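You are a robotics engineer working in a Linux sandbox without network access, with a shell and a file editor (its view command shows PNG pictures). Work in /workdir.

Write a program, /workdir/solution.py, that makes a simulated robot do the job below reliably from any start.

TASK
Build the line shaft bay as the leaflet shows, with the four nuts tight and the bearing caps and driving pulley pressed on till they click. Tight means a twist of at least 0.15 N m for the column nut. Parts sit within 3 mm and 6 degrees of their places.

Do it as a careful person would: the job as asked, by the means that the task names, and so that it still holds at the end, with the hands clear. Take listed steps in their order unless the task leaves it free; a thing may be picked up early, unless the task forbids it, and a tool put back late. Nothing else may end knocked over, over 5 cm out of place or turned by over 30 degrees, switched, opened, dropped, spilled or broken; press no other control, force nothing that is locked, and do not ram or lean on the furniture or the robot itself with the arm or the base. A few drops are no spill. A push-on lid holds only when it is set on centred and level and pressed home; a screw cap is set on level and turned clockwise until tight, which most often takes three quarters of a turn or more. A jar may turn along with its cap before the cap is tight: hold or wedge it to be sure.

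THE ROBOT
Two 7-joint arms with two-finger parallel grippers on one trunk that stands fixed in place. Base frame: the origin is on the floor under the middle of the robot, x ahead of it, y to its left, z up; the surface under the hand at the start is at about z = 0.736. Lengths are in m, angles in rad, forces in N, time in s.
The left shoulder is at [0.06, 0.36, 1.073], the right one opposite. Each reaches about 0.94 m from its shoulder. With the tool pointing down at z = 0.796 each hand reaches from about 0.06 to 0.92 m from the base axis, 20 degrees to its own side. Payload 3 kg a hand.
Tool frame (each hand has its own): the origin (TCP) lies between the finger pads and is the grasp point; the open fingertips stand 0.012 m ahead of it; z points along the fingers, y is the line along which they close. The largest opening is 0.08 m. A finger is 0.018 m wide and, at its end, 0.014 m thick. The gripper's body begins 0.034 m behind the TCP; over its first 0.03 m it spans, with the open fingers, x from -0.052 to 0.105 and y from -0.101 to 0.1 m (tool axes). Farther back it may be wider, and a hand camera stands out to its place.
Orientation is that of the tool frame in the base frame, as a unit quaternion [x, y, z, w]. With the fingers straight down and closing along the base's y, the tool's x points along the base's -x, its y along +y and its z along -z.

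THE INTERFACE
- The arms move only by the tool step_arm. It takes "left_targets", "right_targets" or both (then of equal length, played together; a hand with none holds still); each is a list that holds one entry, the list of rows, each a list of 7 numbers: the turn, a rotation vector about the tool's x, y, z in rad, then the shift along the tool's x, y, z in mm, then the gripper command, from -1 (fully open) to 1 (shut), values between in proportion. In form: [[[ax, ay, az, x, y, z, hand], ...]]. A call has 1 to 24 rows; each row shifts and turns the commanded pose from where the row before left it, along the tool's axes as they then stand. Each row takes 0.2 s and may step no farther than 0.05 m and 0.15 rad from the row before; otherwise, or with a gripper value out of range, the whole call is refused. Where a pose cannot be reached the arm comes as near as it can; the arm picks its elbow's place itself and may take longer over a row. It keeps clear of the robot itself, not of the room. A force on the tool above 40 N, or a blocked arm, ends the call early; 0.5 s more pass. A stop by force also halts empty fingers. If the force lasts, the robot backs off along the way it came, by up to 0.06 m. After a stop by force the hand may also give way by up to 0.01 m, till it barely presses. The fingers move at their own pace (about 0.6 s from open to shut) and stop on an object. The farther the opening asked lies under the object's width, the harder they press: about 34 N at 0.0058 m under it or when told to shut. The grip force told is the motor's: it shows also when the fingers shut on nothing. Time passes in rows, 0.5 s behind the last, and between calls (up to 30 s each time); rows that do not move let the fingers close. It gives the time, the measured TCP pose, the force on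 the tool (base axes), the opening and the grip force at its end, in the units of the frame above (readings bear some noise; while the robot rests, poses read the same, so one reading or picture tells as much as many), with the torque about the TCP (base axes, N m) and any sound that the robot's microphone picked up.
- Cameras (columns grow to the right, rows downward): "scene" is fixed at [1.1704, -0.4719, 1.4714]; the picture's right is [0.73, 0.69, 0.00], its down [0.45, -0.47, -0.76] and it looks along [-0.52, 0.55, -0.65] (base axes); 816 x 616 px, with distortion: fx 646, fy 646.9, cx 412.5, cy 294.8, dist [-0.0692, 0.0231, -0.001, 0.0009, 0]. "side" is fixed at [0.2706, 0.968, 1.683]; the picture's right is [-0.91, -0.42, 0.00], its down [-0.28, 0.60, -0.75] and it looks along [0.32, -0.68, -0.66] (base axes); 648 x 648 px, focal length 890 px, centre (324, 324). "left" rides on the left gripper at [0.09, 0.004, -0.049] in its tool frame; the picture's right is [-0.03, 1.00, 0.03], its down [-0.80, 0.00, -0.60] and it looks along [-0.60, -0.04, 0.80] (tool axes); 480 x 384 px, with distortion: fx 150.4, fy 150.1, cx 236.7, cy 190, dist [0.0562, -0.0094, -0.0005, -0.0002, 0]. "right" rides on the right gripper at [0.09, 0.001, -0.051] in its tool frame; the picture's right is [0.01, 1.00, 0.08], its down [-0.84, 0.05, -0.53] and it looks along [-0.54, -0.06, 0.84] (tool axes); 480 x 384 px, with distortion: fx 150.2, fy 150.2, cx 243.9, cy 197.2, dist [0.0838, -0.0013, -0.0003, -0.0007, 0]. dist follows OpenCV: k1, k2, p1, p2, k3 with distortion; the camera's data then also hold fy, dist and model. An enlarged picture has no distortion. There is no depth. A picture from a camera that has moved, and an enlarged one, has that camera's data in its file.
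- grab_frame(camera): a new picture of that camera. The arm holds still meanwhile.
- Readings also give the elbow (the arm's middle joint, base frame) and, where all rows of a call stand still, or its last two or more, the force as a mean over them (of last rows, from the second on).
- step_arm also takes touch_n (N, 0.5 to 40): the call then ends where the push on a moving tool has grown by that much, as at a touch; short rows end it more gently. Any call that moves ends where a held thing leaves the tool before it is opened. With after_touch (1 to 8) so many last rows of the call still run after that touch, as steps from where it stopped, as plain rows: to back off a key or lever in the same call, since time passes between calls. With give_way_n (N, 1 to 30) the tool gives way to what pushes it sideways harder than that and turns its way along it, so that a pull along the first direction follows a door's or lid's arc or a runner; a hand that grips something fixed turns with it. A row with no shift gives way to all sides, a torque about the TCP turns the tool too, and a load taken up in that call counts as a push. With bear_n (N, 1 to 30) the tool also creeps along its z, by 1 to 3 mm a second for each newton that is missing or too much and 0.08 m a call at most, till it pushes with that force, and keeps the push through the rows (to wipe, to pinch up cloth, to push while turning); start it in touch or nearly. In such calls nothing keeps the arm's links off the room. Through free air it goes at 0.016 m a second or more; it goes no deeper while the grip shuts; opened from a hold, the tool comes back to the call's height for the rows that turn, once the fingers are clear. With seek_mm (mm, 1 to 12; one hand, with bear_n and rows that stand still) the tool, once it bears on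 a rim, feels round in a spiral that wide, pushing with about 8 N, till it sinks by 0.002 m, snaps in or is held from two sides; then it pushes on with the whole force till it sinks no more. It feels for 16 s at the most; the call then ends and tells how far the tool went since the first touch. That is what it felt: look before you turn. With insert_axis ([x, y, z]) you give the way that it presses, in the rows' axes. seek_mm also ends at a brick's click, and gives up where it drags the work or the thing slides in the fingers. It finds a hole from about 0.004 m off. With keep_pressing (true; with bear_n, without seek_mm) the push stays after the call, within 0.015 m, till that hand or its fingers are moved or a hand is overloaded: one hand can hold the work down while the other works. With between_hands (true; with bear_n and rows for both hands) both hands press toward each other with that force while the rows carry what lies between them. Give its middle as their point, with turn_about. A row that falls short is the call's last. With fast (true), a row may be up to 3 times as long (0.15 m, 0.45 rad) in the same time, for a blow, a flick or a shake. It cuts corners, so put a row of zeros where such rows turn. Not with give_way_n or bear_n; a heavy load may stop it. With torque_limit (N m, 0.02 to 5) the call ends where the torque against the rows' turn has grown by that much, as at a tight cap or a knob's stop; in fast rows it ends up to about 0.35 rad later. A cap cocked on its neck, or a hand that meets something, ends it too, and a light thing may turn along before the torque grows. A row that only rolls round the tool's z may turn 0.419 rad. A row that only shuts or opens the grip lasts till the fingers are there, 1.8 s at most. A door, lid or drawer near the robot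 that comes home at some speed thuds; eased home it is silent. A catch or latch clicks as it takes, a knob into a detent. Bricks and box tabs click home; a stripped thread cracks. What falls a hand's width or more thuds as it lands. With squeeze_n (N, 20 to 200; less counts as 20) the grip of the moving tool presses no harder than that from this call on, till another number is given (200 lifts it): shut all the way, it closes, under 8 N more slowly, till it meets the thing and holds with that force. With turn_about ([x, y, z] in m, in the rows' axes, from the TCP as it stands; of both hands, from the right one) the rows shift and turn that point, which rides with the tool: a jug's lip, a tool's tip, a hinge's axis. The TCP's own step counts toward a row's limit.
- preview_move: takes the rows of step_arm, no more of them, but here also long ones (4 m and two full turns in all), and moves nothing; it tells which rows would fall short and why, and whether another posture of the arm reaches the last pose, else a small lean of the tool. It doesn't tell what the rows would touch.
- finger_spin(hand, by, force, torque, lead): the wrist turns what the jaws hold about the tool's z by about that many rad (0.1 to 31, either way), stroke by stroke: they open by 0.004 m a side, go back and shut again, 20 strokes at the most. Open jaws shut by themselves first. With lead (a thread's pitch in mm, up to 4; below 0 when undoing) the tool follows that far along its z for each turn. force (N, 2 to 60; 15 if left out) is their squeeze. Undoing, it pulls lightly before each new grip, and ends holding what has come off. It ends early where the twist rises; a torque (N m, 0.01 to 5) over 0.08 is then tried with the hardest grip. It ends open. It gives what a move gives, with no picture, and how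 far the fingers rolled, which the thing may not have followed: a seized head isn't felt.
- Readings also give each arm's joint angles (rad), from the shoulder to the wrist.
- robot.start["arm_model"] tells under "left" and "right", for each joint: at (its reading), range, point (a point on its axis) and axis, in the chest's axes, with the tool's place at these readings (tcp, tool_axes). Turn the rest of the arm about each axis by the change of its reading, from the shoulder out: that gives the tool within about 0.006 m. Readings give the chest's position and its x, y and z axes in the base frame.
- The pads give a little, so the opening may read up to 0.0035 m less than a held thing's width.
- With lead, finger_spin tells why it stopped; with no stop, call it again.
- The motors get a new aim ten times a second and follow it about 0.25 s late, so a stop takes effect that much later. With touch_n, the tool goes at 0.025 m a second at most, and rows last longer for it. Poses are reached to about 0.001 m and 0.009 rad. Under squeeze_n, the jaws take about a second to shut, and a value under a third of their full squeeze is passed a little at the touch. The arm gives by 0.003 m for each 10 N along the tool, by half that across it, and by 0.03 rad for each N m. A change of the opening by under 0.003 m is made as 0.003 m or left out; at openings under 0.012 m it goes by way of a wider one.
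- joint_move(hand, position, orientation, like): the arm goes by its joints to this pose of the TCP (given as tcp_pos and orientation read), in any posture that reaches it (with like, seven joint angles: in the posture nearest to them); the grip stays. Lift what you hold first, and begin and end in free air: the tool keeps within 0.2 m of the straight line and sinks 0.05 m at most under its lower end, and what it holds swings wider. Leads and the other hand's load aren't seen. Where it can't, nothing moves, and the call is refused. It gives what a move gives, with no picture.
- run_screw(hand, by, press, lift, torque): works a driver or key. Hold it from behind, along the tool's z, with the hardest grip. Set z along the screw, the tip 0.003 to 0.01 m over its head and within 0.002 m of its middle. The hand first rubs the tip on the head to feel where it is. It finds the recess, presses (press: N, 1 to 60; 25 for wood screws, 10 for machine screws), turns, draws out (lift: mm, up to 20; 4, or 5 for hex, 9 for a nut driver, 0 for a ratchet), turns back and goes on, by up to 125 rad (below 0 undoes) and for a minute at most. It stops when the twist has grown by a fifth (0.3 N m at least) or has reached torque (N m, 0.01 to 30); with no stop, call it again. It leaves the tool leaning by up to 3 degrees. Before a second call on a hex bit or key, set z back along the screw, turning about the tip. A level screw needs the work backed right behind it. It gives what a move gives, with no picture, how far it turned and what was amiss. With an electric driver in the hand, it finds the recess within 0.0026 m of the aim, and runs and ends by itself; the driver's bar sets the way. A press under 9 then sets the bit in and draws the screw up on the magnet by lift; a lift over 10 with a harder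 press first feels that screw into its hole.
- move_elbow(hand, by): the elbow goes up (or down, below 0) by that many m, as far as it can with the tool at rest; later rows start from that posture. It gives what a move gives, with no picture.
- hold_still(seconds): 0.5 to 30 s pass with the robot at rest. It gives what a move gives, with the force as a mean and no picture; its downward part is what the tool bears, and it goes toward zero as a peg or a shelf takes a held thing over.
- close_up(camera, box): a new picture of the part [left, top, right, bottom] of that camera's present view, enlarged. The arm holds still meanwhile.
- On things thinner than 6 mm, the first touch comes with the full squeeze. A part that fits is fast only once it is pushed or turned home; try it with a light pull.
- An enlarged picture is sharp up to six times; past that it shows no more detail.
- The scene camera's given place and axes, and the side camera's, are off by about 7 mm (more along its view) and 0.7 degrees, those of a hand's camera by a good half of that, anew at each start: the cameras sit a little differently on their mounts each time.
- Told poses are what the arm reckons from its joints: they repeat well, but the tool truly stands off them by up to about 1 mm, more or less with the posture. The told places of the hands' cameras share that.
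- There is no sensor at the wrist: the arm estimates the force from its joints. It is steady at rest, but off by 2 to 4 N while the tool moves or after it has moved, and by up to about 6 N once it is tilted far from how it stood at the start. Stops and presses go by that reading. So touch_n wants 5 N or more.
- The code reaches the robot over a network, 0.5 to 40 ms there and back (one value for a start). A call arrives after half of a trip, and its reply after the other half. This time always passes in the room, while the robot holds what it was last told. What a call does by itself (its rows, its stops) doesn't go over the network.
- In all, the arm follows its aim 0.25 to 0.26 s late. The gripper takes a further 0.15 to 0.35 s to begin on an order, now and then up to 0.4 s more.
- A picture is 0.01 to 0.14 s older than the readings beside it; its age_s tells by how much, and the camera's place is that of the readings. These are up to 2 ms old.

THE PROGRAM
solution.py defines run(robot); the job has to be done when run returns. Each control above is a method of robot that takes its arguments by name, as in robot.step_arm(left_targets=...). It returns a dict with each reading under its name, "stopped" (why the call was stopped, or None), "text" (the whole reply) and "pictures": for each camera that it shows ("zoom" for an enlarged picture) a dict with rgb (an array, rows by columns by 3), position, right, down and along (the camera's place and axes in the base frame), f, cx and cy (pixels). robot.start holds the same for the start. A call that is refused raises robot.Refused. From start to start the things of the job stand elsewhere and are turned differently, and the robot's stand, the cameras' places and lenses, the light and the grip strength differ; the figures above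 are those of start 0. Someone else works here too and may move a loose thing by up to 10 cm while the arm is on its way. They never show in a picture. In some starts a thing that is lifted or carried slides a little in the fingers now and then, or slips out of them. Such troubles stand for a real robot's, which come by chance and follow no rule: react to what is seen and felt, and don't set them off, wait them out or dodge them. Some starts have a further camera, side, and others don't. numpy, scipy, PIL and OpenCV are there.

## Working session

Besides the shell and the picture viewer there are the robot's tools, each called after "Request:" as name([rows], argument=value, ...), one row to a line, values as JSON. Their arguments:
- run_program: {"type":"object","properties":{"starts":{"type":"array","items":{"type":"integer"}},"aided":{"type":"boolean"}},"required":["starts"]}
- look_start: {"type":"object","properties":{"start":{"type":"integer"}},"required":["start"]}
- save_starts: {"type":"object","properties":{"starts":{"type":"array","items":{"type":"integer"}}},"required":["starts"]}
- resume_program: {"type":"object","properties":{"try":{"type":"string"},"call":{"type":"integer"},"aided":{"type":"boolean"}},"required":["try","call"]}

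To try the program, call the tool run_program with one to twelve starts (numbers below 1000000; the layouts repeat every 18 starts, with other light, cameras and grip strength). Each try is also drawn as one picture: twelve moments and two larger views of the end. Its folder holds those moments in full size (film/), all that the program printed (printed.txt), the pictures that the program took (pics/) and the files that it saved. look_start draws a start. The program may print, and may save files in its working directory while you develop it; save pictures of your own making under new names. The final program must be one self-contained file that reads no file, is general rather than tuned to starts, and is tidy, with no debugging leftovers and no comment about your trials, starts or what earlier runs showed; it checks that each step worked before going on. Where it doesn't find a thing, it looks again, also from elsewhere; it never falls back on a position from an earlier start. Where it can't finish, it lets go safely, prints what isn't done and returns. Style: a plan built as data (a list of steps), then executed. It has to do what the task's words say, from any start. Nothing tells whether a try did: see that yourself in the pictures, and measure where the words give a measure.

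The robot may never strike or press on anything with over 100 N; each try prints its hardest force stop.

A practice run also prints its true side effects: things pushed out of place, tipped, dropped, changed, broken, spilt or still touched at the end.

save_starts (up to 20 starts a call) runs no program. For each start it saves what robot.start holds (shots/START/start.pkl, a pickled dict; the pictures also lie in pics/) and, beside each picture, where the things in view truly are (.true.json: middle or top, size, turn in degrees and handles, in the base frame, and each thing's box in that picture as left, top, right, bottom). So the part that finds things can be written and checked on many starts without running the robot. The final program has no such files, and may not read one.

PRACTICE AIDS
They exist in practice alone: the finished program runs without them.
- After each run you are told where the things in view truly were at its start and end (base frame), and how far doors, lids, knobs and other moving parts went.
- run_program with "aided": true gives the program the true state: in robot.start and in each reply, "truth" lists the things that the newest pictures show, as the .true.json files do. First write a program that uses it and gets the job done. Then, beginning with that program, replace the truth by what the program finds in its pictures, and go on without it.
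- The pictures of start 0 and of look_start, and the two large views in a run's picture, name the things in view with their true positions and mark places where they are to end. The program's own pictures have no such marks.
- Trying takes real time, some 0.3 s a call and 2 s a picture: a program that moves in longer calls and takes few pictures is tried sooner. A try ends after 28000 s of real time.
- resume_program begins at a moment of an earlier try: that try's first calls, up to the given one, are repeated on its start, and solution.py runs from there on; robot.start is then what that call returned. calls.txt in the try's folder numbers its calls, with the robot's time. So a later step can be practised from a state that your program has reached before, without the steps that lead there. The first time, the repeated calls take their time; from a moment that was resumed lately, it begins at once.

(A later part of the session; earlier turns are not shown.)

Request:
run_program(starts=[5,14])

```text
start 5: the program crashed; ended at 0 s after 0 calls; force stops 0; side effects: none; picture: runs/026_start5/film.png
truly, at the start (base frame, m): bay floor middle [0.769, -0.215, 0.764], turned -97.0 degrees; bay column middle [0.75, -0.044, 0.816], turned -109.0 degrees; bay column middle [0.84, 0.028, 0.816], turned -116.0 degrees; bay column middle [0.817, -0.412, 0.816], turned -117.0 degrees; bay column middle [0.775, -0.447, 0.816], turned -74.0 degrees; bay girder middle [0.759, 0.156, 0.76], turned -99.0 degrees; shaft bearing middle [0.647, -0.002, 0.764], turned -93.0 degrees; bay girder middle [0.769, 0.224, 0.76], turned -99.0 degrees; shaft bearing middle [0.798, 0.1, 0.764], turned -89.0 degrees; line shaft middle [0.66, -0.471, 0.782], turned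 177.0 degrees; column nut middle [0.559, -0.12, 0.757], turned -131.0 degrees; column nut middle [0.641, -0.112, 0.757], turned -116.0 degrees; column nut middle [0.635, -0.205, 0.757], turned -150.0 degrees; column nut middle [0.53, -0.169, 0.757], turned -80.0 degrees; bearing cap middle [0.629, 0.082, 0.761], turned -77.0 degrees; bearing cap middle [0.715, 0.01, 0.761], turned -103.0 degrees
truly, at the end (base frame, m): bay floor middle [0.769, -0.215, 0.764], turned -97.0 degrees; bay column middle [0.75, -0.044, 0.816], turned -109.0 degrees; bay column middle [0.84, 0.028, 0.816], turned -116.0 degrees; bay column middle [0.817, -0.412, 0.816], turned -117.0 degrees; bay column middle [0.775, -0.447, 0.816], turned -74.0 degrees; bay girder middle [0.759, 0.156, 0.76], turned -99.0 degrees; shaft bearing middle [0.647, -0.002, 0.764], turned -93.0 degrees; bay girder middle [0.769, 0.224, 0.76], turned -99.0 degrees; shaft bearing middle [0.798, 0.1, 0.764], turned -89.0 degrees; line shaft middle [0.66, -0.471, 0.782], turned 177.0 degrees; column nut middle [0.559, -0.12, 0.757], turned -131.0 degrees; column nut middle [0.641, -0.112, 0.757], turned -116.0 degrees; column nut middle [0.635, -0.205, 0.757], turned -150.0 degrees; column nut middle [0.53, -0.169, 0.757], turned -80.0 degrees; bearing cap middle [0.629, 0.082, 0.761], turned -77.0 degrees; bearing cap middle [0.715, 0.01, 0.761], turned -103.0 degrees
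Traceback (most recent call last):
  File "solution.py", line 6, in run
    B=Builder(robot);B.survey();save(B,'1');b=B.bench
                     ~~~~~~~~^^
  File "/workdir/main.py", line 1213, in survey
    pad_views = [self.calibrate(arm) for arm in self.arms]
                 ~~~~~~~~~~~~~~^^^^^
  File "/workdir/main.py", line 1223, in calibrate
    self.travel(arm, hand_pose((x, arm.sign * (y + 200), self.bench.table + 240), 0, -25))
    ~~~~~~~~~~~^^^^^^^^^^^^^^^^^^^^^^^^^^^^^^^^^^^^^^^^^^^^^^^^^^^^^^^^^^^^^^^^^^^^^^^^^^^
  File "/workdir/main.py", line 1185, in travel
    self.rest(other)
    ~~~~~~~~~^^^^^^^
  File "/workdir/main.py", line 1177, in rest
    self.go(arm, home)
    ~~~~~~~^^^^^^^^^^^
  File "/workdir/main.py", line 1191, in go
    for leg in self.bench.route(arm, goal):
               ~~~~~~~~~~~~~~~~^^^^^^^^^^^
  File "/workdir/main.py", line 1151, in route
    across = arm.sweep(*(shift(z=height - pose[2, 3]) @ pose for pose in (start, goal)))
  File "/workdir/main.py", line 698, in sweep
    + wrap(self.outward(self.wrist(goal)) - self.outward(self.wrist(start))))
                        ^^^^^^^^^^
AttributeError: 'Arm' object has no attribute 'wrist'. Did you mean: 'twist'?

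start 14: the program crashed; ended at 0 s after 0 calls; force stops 0; side effects: none; picture: runs/026_start14/film.png
truly, at the start (base frame, m): bay floor middle [0.759, -0.131, 0.756], turned -94.0 degrees; bay column middle [0.888, 0.051, 0.808], turned -119.0 degrees; bay column middle [0.932, 0.147, 0.808], turned -147.0 degrees; bay column middle [0.842, -0.382, 0.808], turned -73.0 degrees; bay column middle [0.867, -0.465, 0.808], turned -59.0 degrees; bay girder middle [0.731, 0.226, 0.752], turned -99.0 degrees; shaft bearing middle [0.632, 0.055, 0.755], turned 89.0 degrees; bay girder middle [0.815, 0.31, 0.752], turned -75.0 degrees; shaft bearing middle [0.62, 0.108, 0.755], turned -100.0 degrees; line shaft middle [0.692, -0.404, 0.774], turned 146.0 degrees; column nut middle [0.596, -0.03, 0.749], turned -113.0 degrees; column nut middle [0.597, -0.098, 0.749], turned -96.0 degrees; column nut middle [0.603, -0.175, 0.749], turned -61.0 degrees; column nut middle [0.56, -0.181, 0.749], turned -88.0 degrees; bearing cap middle [0.832, 0.137, 0.753], turned 112.0 degrees; bearing cap middle [0.787, 0.102, 0.753], turned -81.0 degrees
truly, at the end (base frame, m): bay floor middle [0.759, -0.131, 0.756], turned -94.0 degrees; bay column middle [0.888, 0.051, 0.808], turned -119.0 degrees; bay column middle [0.932, 0.147, 0.808], turned -147.0 degrees; bay column middle [0.842, -0.382, 0.808], turned -73.0 degrees; bay column middle [0.867, -0.465, 0.808], turned -59.0 degrees; bay girder middle [0.731, 0.226, 0.752], turned -99.0 degrees; shaft bearing middle [0.632, 0.055, 0.755], turned 89.0 degrees; bay girder middle [0.815, 0.31, 0.752], turned -75.0 degrees; shaft bearing middle [0.62, 0.108, 0.755], turned -100.0 degrees; line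 shaft middle [0.692, -0.404, 0.774], turned 146.0 degrees; column nut middle [0.596, -0.03, 0.749], turned -113.0 degrees; column nut middle [0.597, -0.098, 0.749], turned -96.0 degrees; column nut middle [0.603, -0.175, 0.749], turned -61.0 degrees; column nut middle [0.56, -0.181, 0.749], turned -88.0 degrees; bearing cap middle [0.832, 0.137, 0.753], turned 112.0 degrees; bearing cap middle [0.787, 0.102, 0.753], turned -81.0 degrees
Traceback (most recent call last):
  File "solution.py", line 6, in run
    B=Builder(robot);B.survey();save(B,'1');b=B.bench
                     ~~~~~~~~^^
  File "/workdir/main.py", line 1213, in survey
    pad_views = [self.calibrate(arm) for arm in self.arms]
                 ~~~~~~~~~~~~~~^^^^^
  File "/workdir/main.py", line 1223, in calibrate
    self.travel(arm, hand_pose((x, arm.sign * (y + 200), self.bench.table + 240), 0, -25))
    ~~~~~~~~~~~^^^^^^^^^^^^^^^^^^^^^^^^^^^^^^^^^^^^^^^^^^^^^^^^^^^^^^^^^^^^^^^^^^^^^^^^^^^
  File "/workdir/main.py", line 1185, in travel
    self.rest(other)
    ~~~~~~~~~^^^^^^^
  File "/workdir/main.py", line 1177, in rest
    self.go(arm, home)
    ~~~~~~~^^^^^^^^^^^
  File "/workdir/main.py", line 1191, in go
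    for leg in self.bench.route(arm, goal):
               ~~~~~~~~~~~~~~~~^^^^^^^^^^^
  File "/workdir/main.py", line 1151, in route
    across = arm.sweep(*(shift(z=height - pose[2, 3]) @ pose for pose in (start, goal)))
  File "/workdir/main.py", line 698, in sweep
    + wrap(self.outward(self.wrist(goal)) - self.outward(self.wrist(start))))
                        ^^^^^^^^^^
AttributeError: 'Arm' object has no attribute 'wrist'. Did you mean: 'twist'?
```

```bash
cd /workdir && ls && wc -l src/*.py
```

```text
__pycache__
build.py
data
dev.py
ed.py
lg.sh
main.py
montage.py
off.py
old
pd.py
pics
runs
sheet.py
shots
sol_dev.py
solution.py
src
start0
states
t1.py
t10.py
t11.py
t12.py
t13.py
t14.py
t15.py
t16.py
t17.py
t2.py
t3.py
t4.py
t5.py
t6.py
t7.py
t8.py
t9.py
truth.py
tw.py
v
  183 src/10_geometry.py
   61 src/20_shapes.py
  230 src/30_vision.py
   79 src/35_chart.py
  229 src/40_arm.py
  375 src/50_bench.py
  164 src/60_survey.py
  350 src/70_skills.py
   46 src/80_plan.py
 1717 total
```

```bash
cd /workdir && cat src/10_geometry.py src/20_shapes.py
```

```text
"""Build the line shaft bay as its leaflet shows.

The hand cameras are calibrated against the finger pads and the bay floor. Every part is then found by
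fitting a model of its edges to enlarged pictures: on the table, in the fingers and in its place.
PLAN, at the end of the file, lists the steps. Lengths are in mm and angles in degrees throughout.
"""
import copy
import itertools
from dataclasses import dataclass, field

import cv2
import numpy as np
from scipy.spatial import ConvexHull
from scipy.spatial.transform import Rotation


class Trouble(Exception):
    """A move or a step did not come out as it should."""


# ---------------------------------------------------------------- poses (4 x 4 matrices)

def frame(axes, origin):
    pose = np.eye(4)
    pose[:3, :3], pose[:3, 3] = axes, origin
    return pose


def shift(x=0.0, y=0.0, z=0.0):
    return frame(np.eye(3), (x, y, z))


def turn(x=0.0, y=0.0, z=0.0):
    return frame(cv2.Rodrigues(np.radians([x, y, z], dtype=float))[0], (0, 0, 0))


def nudge(six):
    """A shift (the first three numbers) and a turn (the last three) in one pose."""
    return shift(*six[:3]) @ turn(*six[3:6])


def level(x, y, z, yaw):
    return shift(x, y, z) @ turn(z=yaw)


def inverse(pose):
    return frame(pose[:3, :3].T, -pose[:3, :3].T @ pose[:3, 3])


def apply(pose, points):
    return np.asarray(points, float) @ pose[:3, :3].T + pose[:3, 3]


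def wrap(angle, period=360.0):
    return (angle + period / 2) % period - period / 2


def bearing_of(vector):
    return np.degrees(np.arctan2(vector[..., 1], vector[..., 0]))


def tilt_of(pose):
    return np.degrees(np.arccos(np.clip(pose[..., 2, 2], -1, 1)))


def turn_between(a, b):
    """The rotation vector that turns pose a into pose b, in a's axes."""
    return Rotation.from_matrix(a[:3, :3].T @ b[:3, :3]).as_rotvec(degrees=True)


def distance(a, b):
    return np.linalg.norm((a - b)[..., :3, 3], axis=-1)


def angle_between(a, b):
    return np.linalg.norm(turn_between(a, b))


def blend(a, b, share):
    axes = a[:3, :3] @ turn(*turn_between(a, b) * share)[:3, :3]
    return frame(axes, a[:3, 3] + (b[:3, 3] - a[:3, 3]) * share)


DOWN = turn(y=180)


def hand_pose(point, yaw, lean=0.0):
    """The tool at a point. At yaw 0 its camera is on the robot's side; lean tips the fingers away from it."""
    return level(*point, yaw) @ DOWN @ turn(y=-lean)


def hand_yaw(pose):
    return wrap(bearing_of(pose[..., :3, 1]) - 90)


# ---------------------------------------------------------------- shapes

def box(x0, x1, y0, y1, z0, z1):
    return np.array(list(itertools.product((x0, x1), (y0, y1), (z0, z1))), float)


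def slab(width, length, z0, z1, x=0.0, y=0.0):
    return box(x - width / 2, x + width / 2, y - length / 2, y + length / 2, z0, z1)


def circle(diameter, at, axis=2, y=0.0):
    angles = np.arange(36) * np.pi / 18
    points = np.c_[np.cos(angles) * diameter / 2, np.sin(angles) * diameter / 2, np.full(36, float(at))]
    return np.roll(points, axis - 2, axis=1) + (0, y, 0)


def turned(*profile, axis=2, y=0.0):
    """A convex body of revolution, from pairs of a diameter and a place along the axis."""
    return np.vstack([circle(diameter, at, axis, y) for diameter, at in profile])


def rod(diameter, start, end, axis=2, y=0.0):
    return turned((diameter, start), (diameter, end), axis=axis, y=y)


def rectangle(width, length, z, x=0.0, y=0.0):
    return slab(width, length, z, z, x, y)[[0, 4, 6, 2]]


class Shape:
    """A union of convex solids, with marks (a closed line and the normal of its face) drawn on them."""

    def __init__(self, solids, marks=(), step=1.5, creases=True):
        self.solids, self.planes, lines, skin = solids, [], [], []
        for corners in solids:
            hull = ConvexHull(corners)
            self.planes.append(np.unique(hull.equations.round(5), axis=0))
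            for i, others in enumerate(hull.neighbors):
                for j in others[others > i]:
                    n1, n2 = hull.equations[i, :3], hull.equations[j, :3]
                    if n1 @ n2 < 0.9999:
                        a, b = corners[np.intersect1d(hull.simplices[i], hull.simplices[j])]
                        lines.append((a, b, n1, n2, creases and n1 @ n2 < 0.8))
                skin.append(self._cover(*corners[hull.simplices[i]], 2 * step))
        for outline, normal in marks:
            lines += [(a, b, normal, normal, True) for a, b in zip(outline, np.roll(outline, 1, axis=0))]
        samples = []
        for a, b, n1, n2, crease in lines:
            length = np.linalg.norm(b - a)
            count = max(1, int(length / step))
            samples += [np.r_[a + (b - a) * (k + 0.5) / count, (b - a) / length, n1, n2, crease, min(1, length / step)]
                        for k in range(count)]
        self.samples = np.array(samples)
        points = np.vstack(skin or [self.samples[:, :3]])
        self.cloud = points[np.unique((points / (2 * step)).round(), axis=0, return_index=True)[1]]
        self.low, self.high = points.min(0), points.max(0)
        self.corners = box(*np.c_[self.low, self.high].ravel())
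        self.middle = (self.low + self.high) / 2

    @staticmethod
    def _cover(a, b, c, step):
        count = int(max(np.linalg.norm(b - a), np.linalg.norm(c - a), np.linalg.norm(c - b)) / step) + 1
        u, v = np.mgrid[:count + 1, :count + 1].reshape(2, -1)
        keep = u + v <= count
        return a + np.outer(u[keep] / count, b - a) + np.outer(v[keep] / count, c - a)

    def hides(self, points, eye, margin=-0.15):
        """For each point, whether this shape stands between it and the eye."""
        hidden = np.zeros(len(points), bool)
        for planes in self.planes:
            outside = points @ planes[:, :3].T + planes[:, 3] - margin
            rate = (eye - points) @ planes[:, :3].T + 1e-9
            cross = -outside / rate
            enter = np.where(rate < 0, cross, 0).max(1)
            leave = np.where(rate > 0, cross, 1).min(1)
            hidden |= np.maximum(enter, 0) < np.minimum(leave, 1)
        return hidden

    def edges(self, eye):
        """Points, directions and weights of the edges that an eye sees."""
        s = self.samples
        first = ((eye - s[:, :3]) * s[:, 6:9]).sum(1) > 0
        second = ((eye - s[:, :3]) * s[:, 9:12]).sum(1) > 0
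        s = s[(first != second) | (first & (s[:, 12] > 0))]
        s = s[~self.hides(s[:, :3], eye)]
        return s[:, :3], s[:, 3:6], s[:, 13]


UP = np.array([0.0, 0.0, 1.0])
ALONG = np.array([1.0, 0.0, 0.0])
SIDES = (-1, 1)

# Places in the bay floor's frame: x runs along the shaft towards the pulley, y away from the robot.
FRAME_X, STUD_Y = 75.0, 55.0
DECK_Z, CAPITAL_Z, GIRDER_TOP_Z, SHAFT_Z, CHEEK_Z = 20.0, 124.6, 141.0, 157.6, 163.5
SHAFT_X, PULLEY_X = 12.7, 96.0
SHAFT_SEAT = shift(SHAFT_X, 0, SHAFT_Z)
SOCKETS = [(x * FRAME_X, y * STUD_Y) for y in (1, -1) for x in SIDES]


def socket_walls(x, y):
    wall = np.array([(u, v, z) for u in (-17.6, 17.6)
                     for v, z in ((14.4, 20), (17.6, 20), (14.4, 29.2), (17.6, 29.2), (16.6, 30.5))])
    return [apply(level(x, y, 0, yaw), wall) for yaw in (0, 90, 180, 270)]


WALLS = [wall for socket in SOCKETS for wall in socket_walls(*socket)]
FLOOR = Shape([slab(249.4, 175.4, 0, 19.2)], step=3)
DECK = Shape(WALLS, [(rectangle(239.2, 167.8, 19.5), UP)], step=2, creases=False)
COLUMN = Shape([slab(27.9, 27.9, 0, 13.6), turned((24, 13), (24, 16.6), (16, 20.5)), turned((16.9, 15), (14.8, 101)),
                turned((14, 90), (22, 99.9)), slab(23.7, 23.7, 99.8, 104.1), turned((5.8, 103), (5.8, 132), (3.6, 133.6))])
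GIRDER = Shape([slab(23.7, 145.8, 0, 16), slab(23.5, 38.8, 16, 22.6)],
               [(circle(7.9, 16, y=side * STUD_Y), UP) for side in SIDES], step=2)
NUT = Shape([rod(23.9, 4.2, 15.6), rod(16, 0, 4.2)], [(circle(6.8, 15.6), UP), (circle(6.8, 0), -UP)])
BEARING = Shape([slab(16, 32, 0, 10.5)]
                + [np.vstack([box(-8, 8, side * 5.5, side * 16, 10.5, 19.5), box(-8, 8, side * 7.3, side * 16, 21, 21.8)])
                   for side in SIDES]
                + [turned((4, 21.8), (4, 27.8), (2, 29.3), y=side * 11.2) for side in SIDES], step=1.2)
CAP = Shape([slab(15.8, 32.9, 0, 11.7), turned((11, 15.8), (11, 21.8), (8, 23.3), (3, 24))],
            [(circle(5.1, 11.7, y=side * 11.2), UP) for side in SIDES], step=1.2)
SHAFT = Shape([turned((8, -105), (9.9, -103.9), (9.9, 103.9), (8, 105), axis=0)]
              + [rod(17.8, x, x + 4, axis=0) for x in (-77.7, 48.3, 82.7)]
              + [rod(*size, axis=0) for size in ((41.7, -60.3, -49.1), (34, -49.1, -38.1), (25.8, -38.1, -27.6),
                                                 (31.9, 5.5, 33.1))], step=2)
PULLEY = Shape([rod(51.9, -8.7, 8.7, axis=0)],
               [(circle(diameter, side * 8.7, axis=0), side * ALONG) for diameter in (46.1, 19.3) for side in SIDES],
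               step=2)
CRADLE = Shape([box(-105, 78, -24, 24, -32.5, -26.5)] + [slab(16, 34, -26.5, 4, x) for x in (-88, 65)], step=3)
RACK = Shape([slab(36, 58, -30, -18)], step=3)
BUILT_BAY = Shape([slab(184, 156, 20, 165), box(-97, 122, -22, 22, 145, 190)], step=4)
LEAFLET_LEAN = turn(x=60)
LEAFLET = Shape([apply(LEAFLET_LEAN, box(-205, 205, 0, 299, -2, 0))],
                [(apply(LEAFLET_LEAN, rectangle(95, 69, 0, 100.5, 45.5)), LEAFLET_LEAN[:3, 2])], step=5)


def gripper_boxes(gap):
    """The hand as boxes (x0, x1, y0, y1, z0, z1) in the tool frame: pads, fingers, body, camera, wrist."""
    half = gap / 2
    return np.array([(-9, 9, half, half + 14, -6, 12), (-9, 9, -half - 14, -half, -6, 12),
                     (-11, 11, half + 5, half + 27, -34, -8), (-11, 11, -half - 27, -half - 5, -34, -8),
                     (-33, 33, -101, 101, -105, -34), (-52, -33, -20, 20, -90, -45),
                     (33, 110, -20, 20, -85, -35), (-60, 60, -60, 60, -280, -105)], float)


def pad_shape(gap):
    """The edges of the finger pads that the hand's own camera sees sharply."""
    lines = np.array([((8.7, 2, 10.3), (8.7, 6.5, 10.3)), ((-8.7, 1.5, -5), (-8.7, 6.5, -5)),
                      ((8.7, 9.43, -4.5), (8.7, 9.43, 9.5)), ((7.7, 8.04, -5.3), (-7.7, 8.04, -5.3))])
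    return Shape([], [((line + (0, gap / 2, 0)) * (1, side, 1), ALONG) for line in lines for side in SIDES], step=1)
```

```bash
cd /workdir && cat src/40_arm.py
```

```text
# ---------------------------------------------------------------- the arms

OPEN, SHUT = 80.0, 0.0
UPPER_ARM, FOREARM, WRIST_OFFSET, HAND_LENGTH = 326.6, 392.8, 88.0, 207.0


class Arm:
    """One arm with its gripper and its camera."""

    def __init__(self, rig, side):
        self.rig, self.side = rig, side
        self.sign = 1 if side == "left" else -1
        start = rig.robot.start
        self.shoulder = 1000 * (np.array(start["chest position"]) + start["arm_model"][side]["point"][0])
        self.posture = self.reading("joint angles")
        self.lens = start["pictures"][side]
        self.mount = inverse(self.pose) @ camera_pose(self.lens)
        self.camera_error = np.zeros(6)
        self.white = np.ones(3, np.float32)
        self.opening = OPEN
        self.settled, self.busy = True, False
        self.held, self.width, self.span = None, 0.0, 0.0
        self.grasp = None       # the held part's pose in the tool frame
        self.errand = ()        # where it was taken and where it is to go

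    # readings

    def reading(self, name):
        return self.rig.readings[f"{self.side}_{name}"]

    @property
    def pose(self):
        return frame(Rotation.from_quat(self.reading("orientation")).as_matrix(), 1000 * np.array(self.reading("tcp_pos")))

    @property
    def gap(self):
        return 1000 * self.reading("finger_gap")

    @property
    def force(self):
        return np.array(self.reading("contact_force"))

    @property
    def twist(self):
        return self.reading("moment")[2]

    @property
    def grips_part(self):
        return abs(self.gap - self.width + 1) < 3

    @property
    def contorted(self):
        """Whether the upper arm has rolled far, which takes the shoulder towards its stop."""
        return abs(self.reading("joint angles")[2]) > 1

    # reach, for one pose or a stack of them

    def to_wrist(self, pose):
        """The line from the shoulder to the wrist."""
        along = pose[..., :3, 2]
        flange = pose[..., :3, 3] - HAND_LENGTH * along - self.shoulder
        across = flange - along * (flange * along).sum(-1, keepdims=True)
        return flange - WRIST_OFFSET * across / np.linalg.norm(across, axis=-1, keepdims=True)

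    def slack(self, pose):
        """How much farther the arm could stretch."""
        return UPPER_ARM + FOREARM - np.linalg.norm(self.to_wrist(pose), axis=-1)

    def outward(self, point):
        return bearing_of(point - self.shoulder)

    def roll(self, pose):
        """The last joint's angle, about; it runs from -209 to 119 degrees."""
        return wrap(self.sign * (hand_yaw(pose) - bearing_of(self.to_wrist(pose))) + 45) - 45

    def bends(self, pose):
        """How far the tool is bent down from the line of the forearm, and how far aside."""
        x, y, z = np.moveaxis(self.to_wrist(pose), -1, 0)
        u, v, w = np.moveaxis(pose[..., :3, 2], -1, 0)
        flat, length = np.hypot(x, y), np.sqrt(x * x + y * y + z * z)
        elbow = np.arccos(np.clip((length ** 2 + FOREARM ** 2 - UPPER_ARM ** 2) / (2 * length * FOREARM), -1, 1))
        forearm = np.arctan2(-z, flat) + elbow + np.radians(12)
        down, aside = -w * np.cos(forearm) - (u * x + v * y) / flat * np.sin(forearm), (v * x - u * y) / flat
        return np.degrees(np.arcsin(np.clip([down, abs(aside)], -1, 1)))

    def reaches(self, pose, slack=6):
        (down, aside), roll = self.bends(pose), self.roll(pose)
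        return ((self.slack(pose) >= slack) & (down > -12) & (aside - 200 < roll) & (roll < 108 - aside)
                & (self.sign * pose[..., 1, 3] > -260))

    def drawn_in(self, pose, slack=4):
        """The pose, brought towards the shoulder as far as is needed to reach it."""
        for _ in range(6):
            lack = slack - self.slack(pose)
            if lack < 0.05:
                break
            pose = turn(z=self.outward(pose[:3, 3])) @ shift(-lack) @ turn(z=-self.outward(pose[:3, 3])) @ pose
        return pose

    # moves

    def rows(self, poses, step):
        """Rows that lead from where the tool is through the poses; None gives a row that stands still."""
        rows, here, grip = [], self.pose, 1 - self.opening / 40
        for pose in poses:
            if pose is None:
                rows.append([0, 0, 0, 0, 0, 0, grip])
                continue
            only_rolls = np.allclose(here[:, 2:], pose[:, 2:], atol=1e-7)
            count = int(np.ceil(max(distance(here, pose) / step, angle_between(here, pose) / (23 if only_rolls else 8), 0.01)))
            stops = [blend(here, pose, k / count) for k in range(count + 1)]
            for a, b in zip(stops, stops[1:]):
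                rows.append([*np.radians(turn_between(a, b)), *apply(inverse(a), b[:3, 3]), grip])
            here = pose
        return [[round(float(value), 6) for value in row] for row in rows]

    def move(self, *poses, step=40.0, opening=None, **options):
        """Set the fingers, if asked, and go straight through the poses; returns why the arm stopped early, or None."""
        if opening is not None:
            self.opening, poses = float(np.clip(opening, SHUT, OPEN)), (None, *poses)
        rows = self.rows(poses, step)
        self.settled = False
        for first in range(0, len(rows), 24):
            stopped = self.rig.call("step_arm", **{f"{self.side}_targets": [rows[first:first + 24]]}, **options)["stopped"]
            if self.held and not self.grips_part:
                raise Trouble(f"the {self.held.kind.name} slipped out of the fingers")
            if stopped:
                break
        return stopped

    def glide(self, *poses, **options):
        """A move in which nothing is to be touched."""
        stopped = self.move(*poses, **options)
        if stopped:
            raise Trouble(f"the {self.side} arm was stopped: {stopped}")

    def bear_down(self, force, **options):
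        """Press straight down with a force, however the hand leans."""
        self.move(None, None, None, bear_n=force, insert_axis=[float(value) for value in -self.pose[2, :3]], **options)

    def sweep(self, start, goal):
        """Poses from start to goal that turn the wrist the way round that its range allows."""
        yaw = hand_yaw(start)
        swing = (self.sign * (self.roll(goal) - self.roll(start))
                 + wrap(self.outward(self.wrist(goal)) - self.outward(self.wrist(start))))
        first, last = (frame(turn(z=-angle)[:3, :3] @ pose[:3, :3], pose[:3, 3])
                       for pose, angle in ((start, yaw), (goal, yaw + swing)))
        count = int(max(distance(start, goal) / 36, (abs(swing) + angle_between(first, last)) / 7.5)) + 1
        poses = [blend(first, last, k / count) for k in range(count + 1)]
        return [self.drawn_in(frame(turn(z=yaw + swing * k / count)[:3, :3] @ pose[:3, :3], pose[:3, 3]))
                for k, pose in enumerate(poses)]

    def arrive(self, pose):
        """Go to a pose nearby and take out most of what the joints' friction leaves over."""
        self.glide(pose, step=15)
        for _ in range(2):
            if np.linalg.norm((self.pose - pose)[:3, 3] * (1, 1, 0.5)) > 0.8:
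                self.glide(blend(self.pose, pose, 0.7))

    def straighten(self):
        self.rig.call("joint_move", hand=self.side, position=list(self.reading("tcp_pos")),
                      orientation=list(self.reading("orientation")), like=list(self.posture))

    def settle(self):
        if not self.settled:
            self.rig.call("hold_still", seconds=0.5)
            self.settled = True

    # pictures

    def camera_at(self, pose):
        return pose @ self.mount @ nudge(self.camera_error)

    def raw_pixels(self, points, pose):
        lens = self.lens
        local = apply(inverse(self.camera_at(pose)), points)
        local[:, 2] = np.maximum(local[:, 2], 0.4 * np.linalg.norm(local[:, :2], axis=1))
        matrix = np.array([[lens["f"], 0, lens["cx"]], [0, lens.get("fy", lens["f"]), lens["cy"]], [0, 0, 1]], float)
        bend = np.array(lens.get("dist", np.zeros(5)), float)
        return cv2.projectPoints(local[:, None], np.zeros(3), np.zeros(3), matrix, bend)[0][:, 0]

    def look(self, points=None):
        """An enlarged picture that just holds the points, or the whole view."""
        self.settle()
        size = np.array(self.lens["rgb"].shape[1::-1])
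        low, high = np.zeros(2), size
        if points is not None:
            pixels = np.clip(self.raw_pixels(points, self.pose), 0, size)
            half = size / 2 * np.clip((1.1 * np.ptp(pixels, axis=0) / size).max(), 1 / 6, 1)
            centre = np.clip((pixels.min(0) + pixels.max(0)) / 2, half, size - half)
            low, high = centre - half, centre + half
        reply = self.rig.call("close_up", camera=self.side, box=[int(round(value)) for value in (*low, *high)])
        return View(reply["pictures"]["zoom"], self)


class Rig:
    """The robot, its latest readings and the sounds heard so far."""

    def __init__(self, robot):
        self.robot, self.readings, self.sounds = robot, dict(robot.start), []
        self.arms = [Arm(self, "left"), Arm(self, "right")]

    def call(self, control, **arguments):
        try:
            reply = getattr(self.robot, control)(**arguments)
        except self.robot.Refused as refusal:
            raise Trouble(f"{control} was refused: {refusal}") from refusal
        self.readings.update(reply)
        if reply.get("heard"):
            self.sounds.append(str(reply["heard"]))
        return reply

    def close_in(self, step):
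        """Shift the left hand by a short step and, at the same time, the right one against it."""
        targets = {}
        for arm in self.arms:
            arm.settled = False
            targets[f"{arm.side}_targets"] = [arm.rows([shift(*arm.sign * step) @ arm.pose], 40)]
        self.call("step_arm", **targets)

    def pinch(self, axis):
        """The force with which the hands press towards each other along an axis."""
        return sum(-arm.sign * arm.force for arm in self.arms) @ axis / 2

    @property
    def clicked(self):
        return any("snap" in sound or "click" in sound for sound in self.sounds)
```

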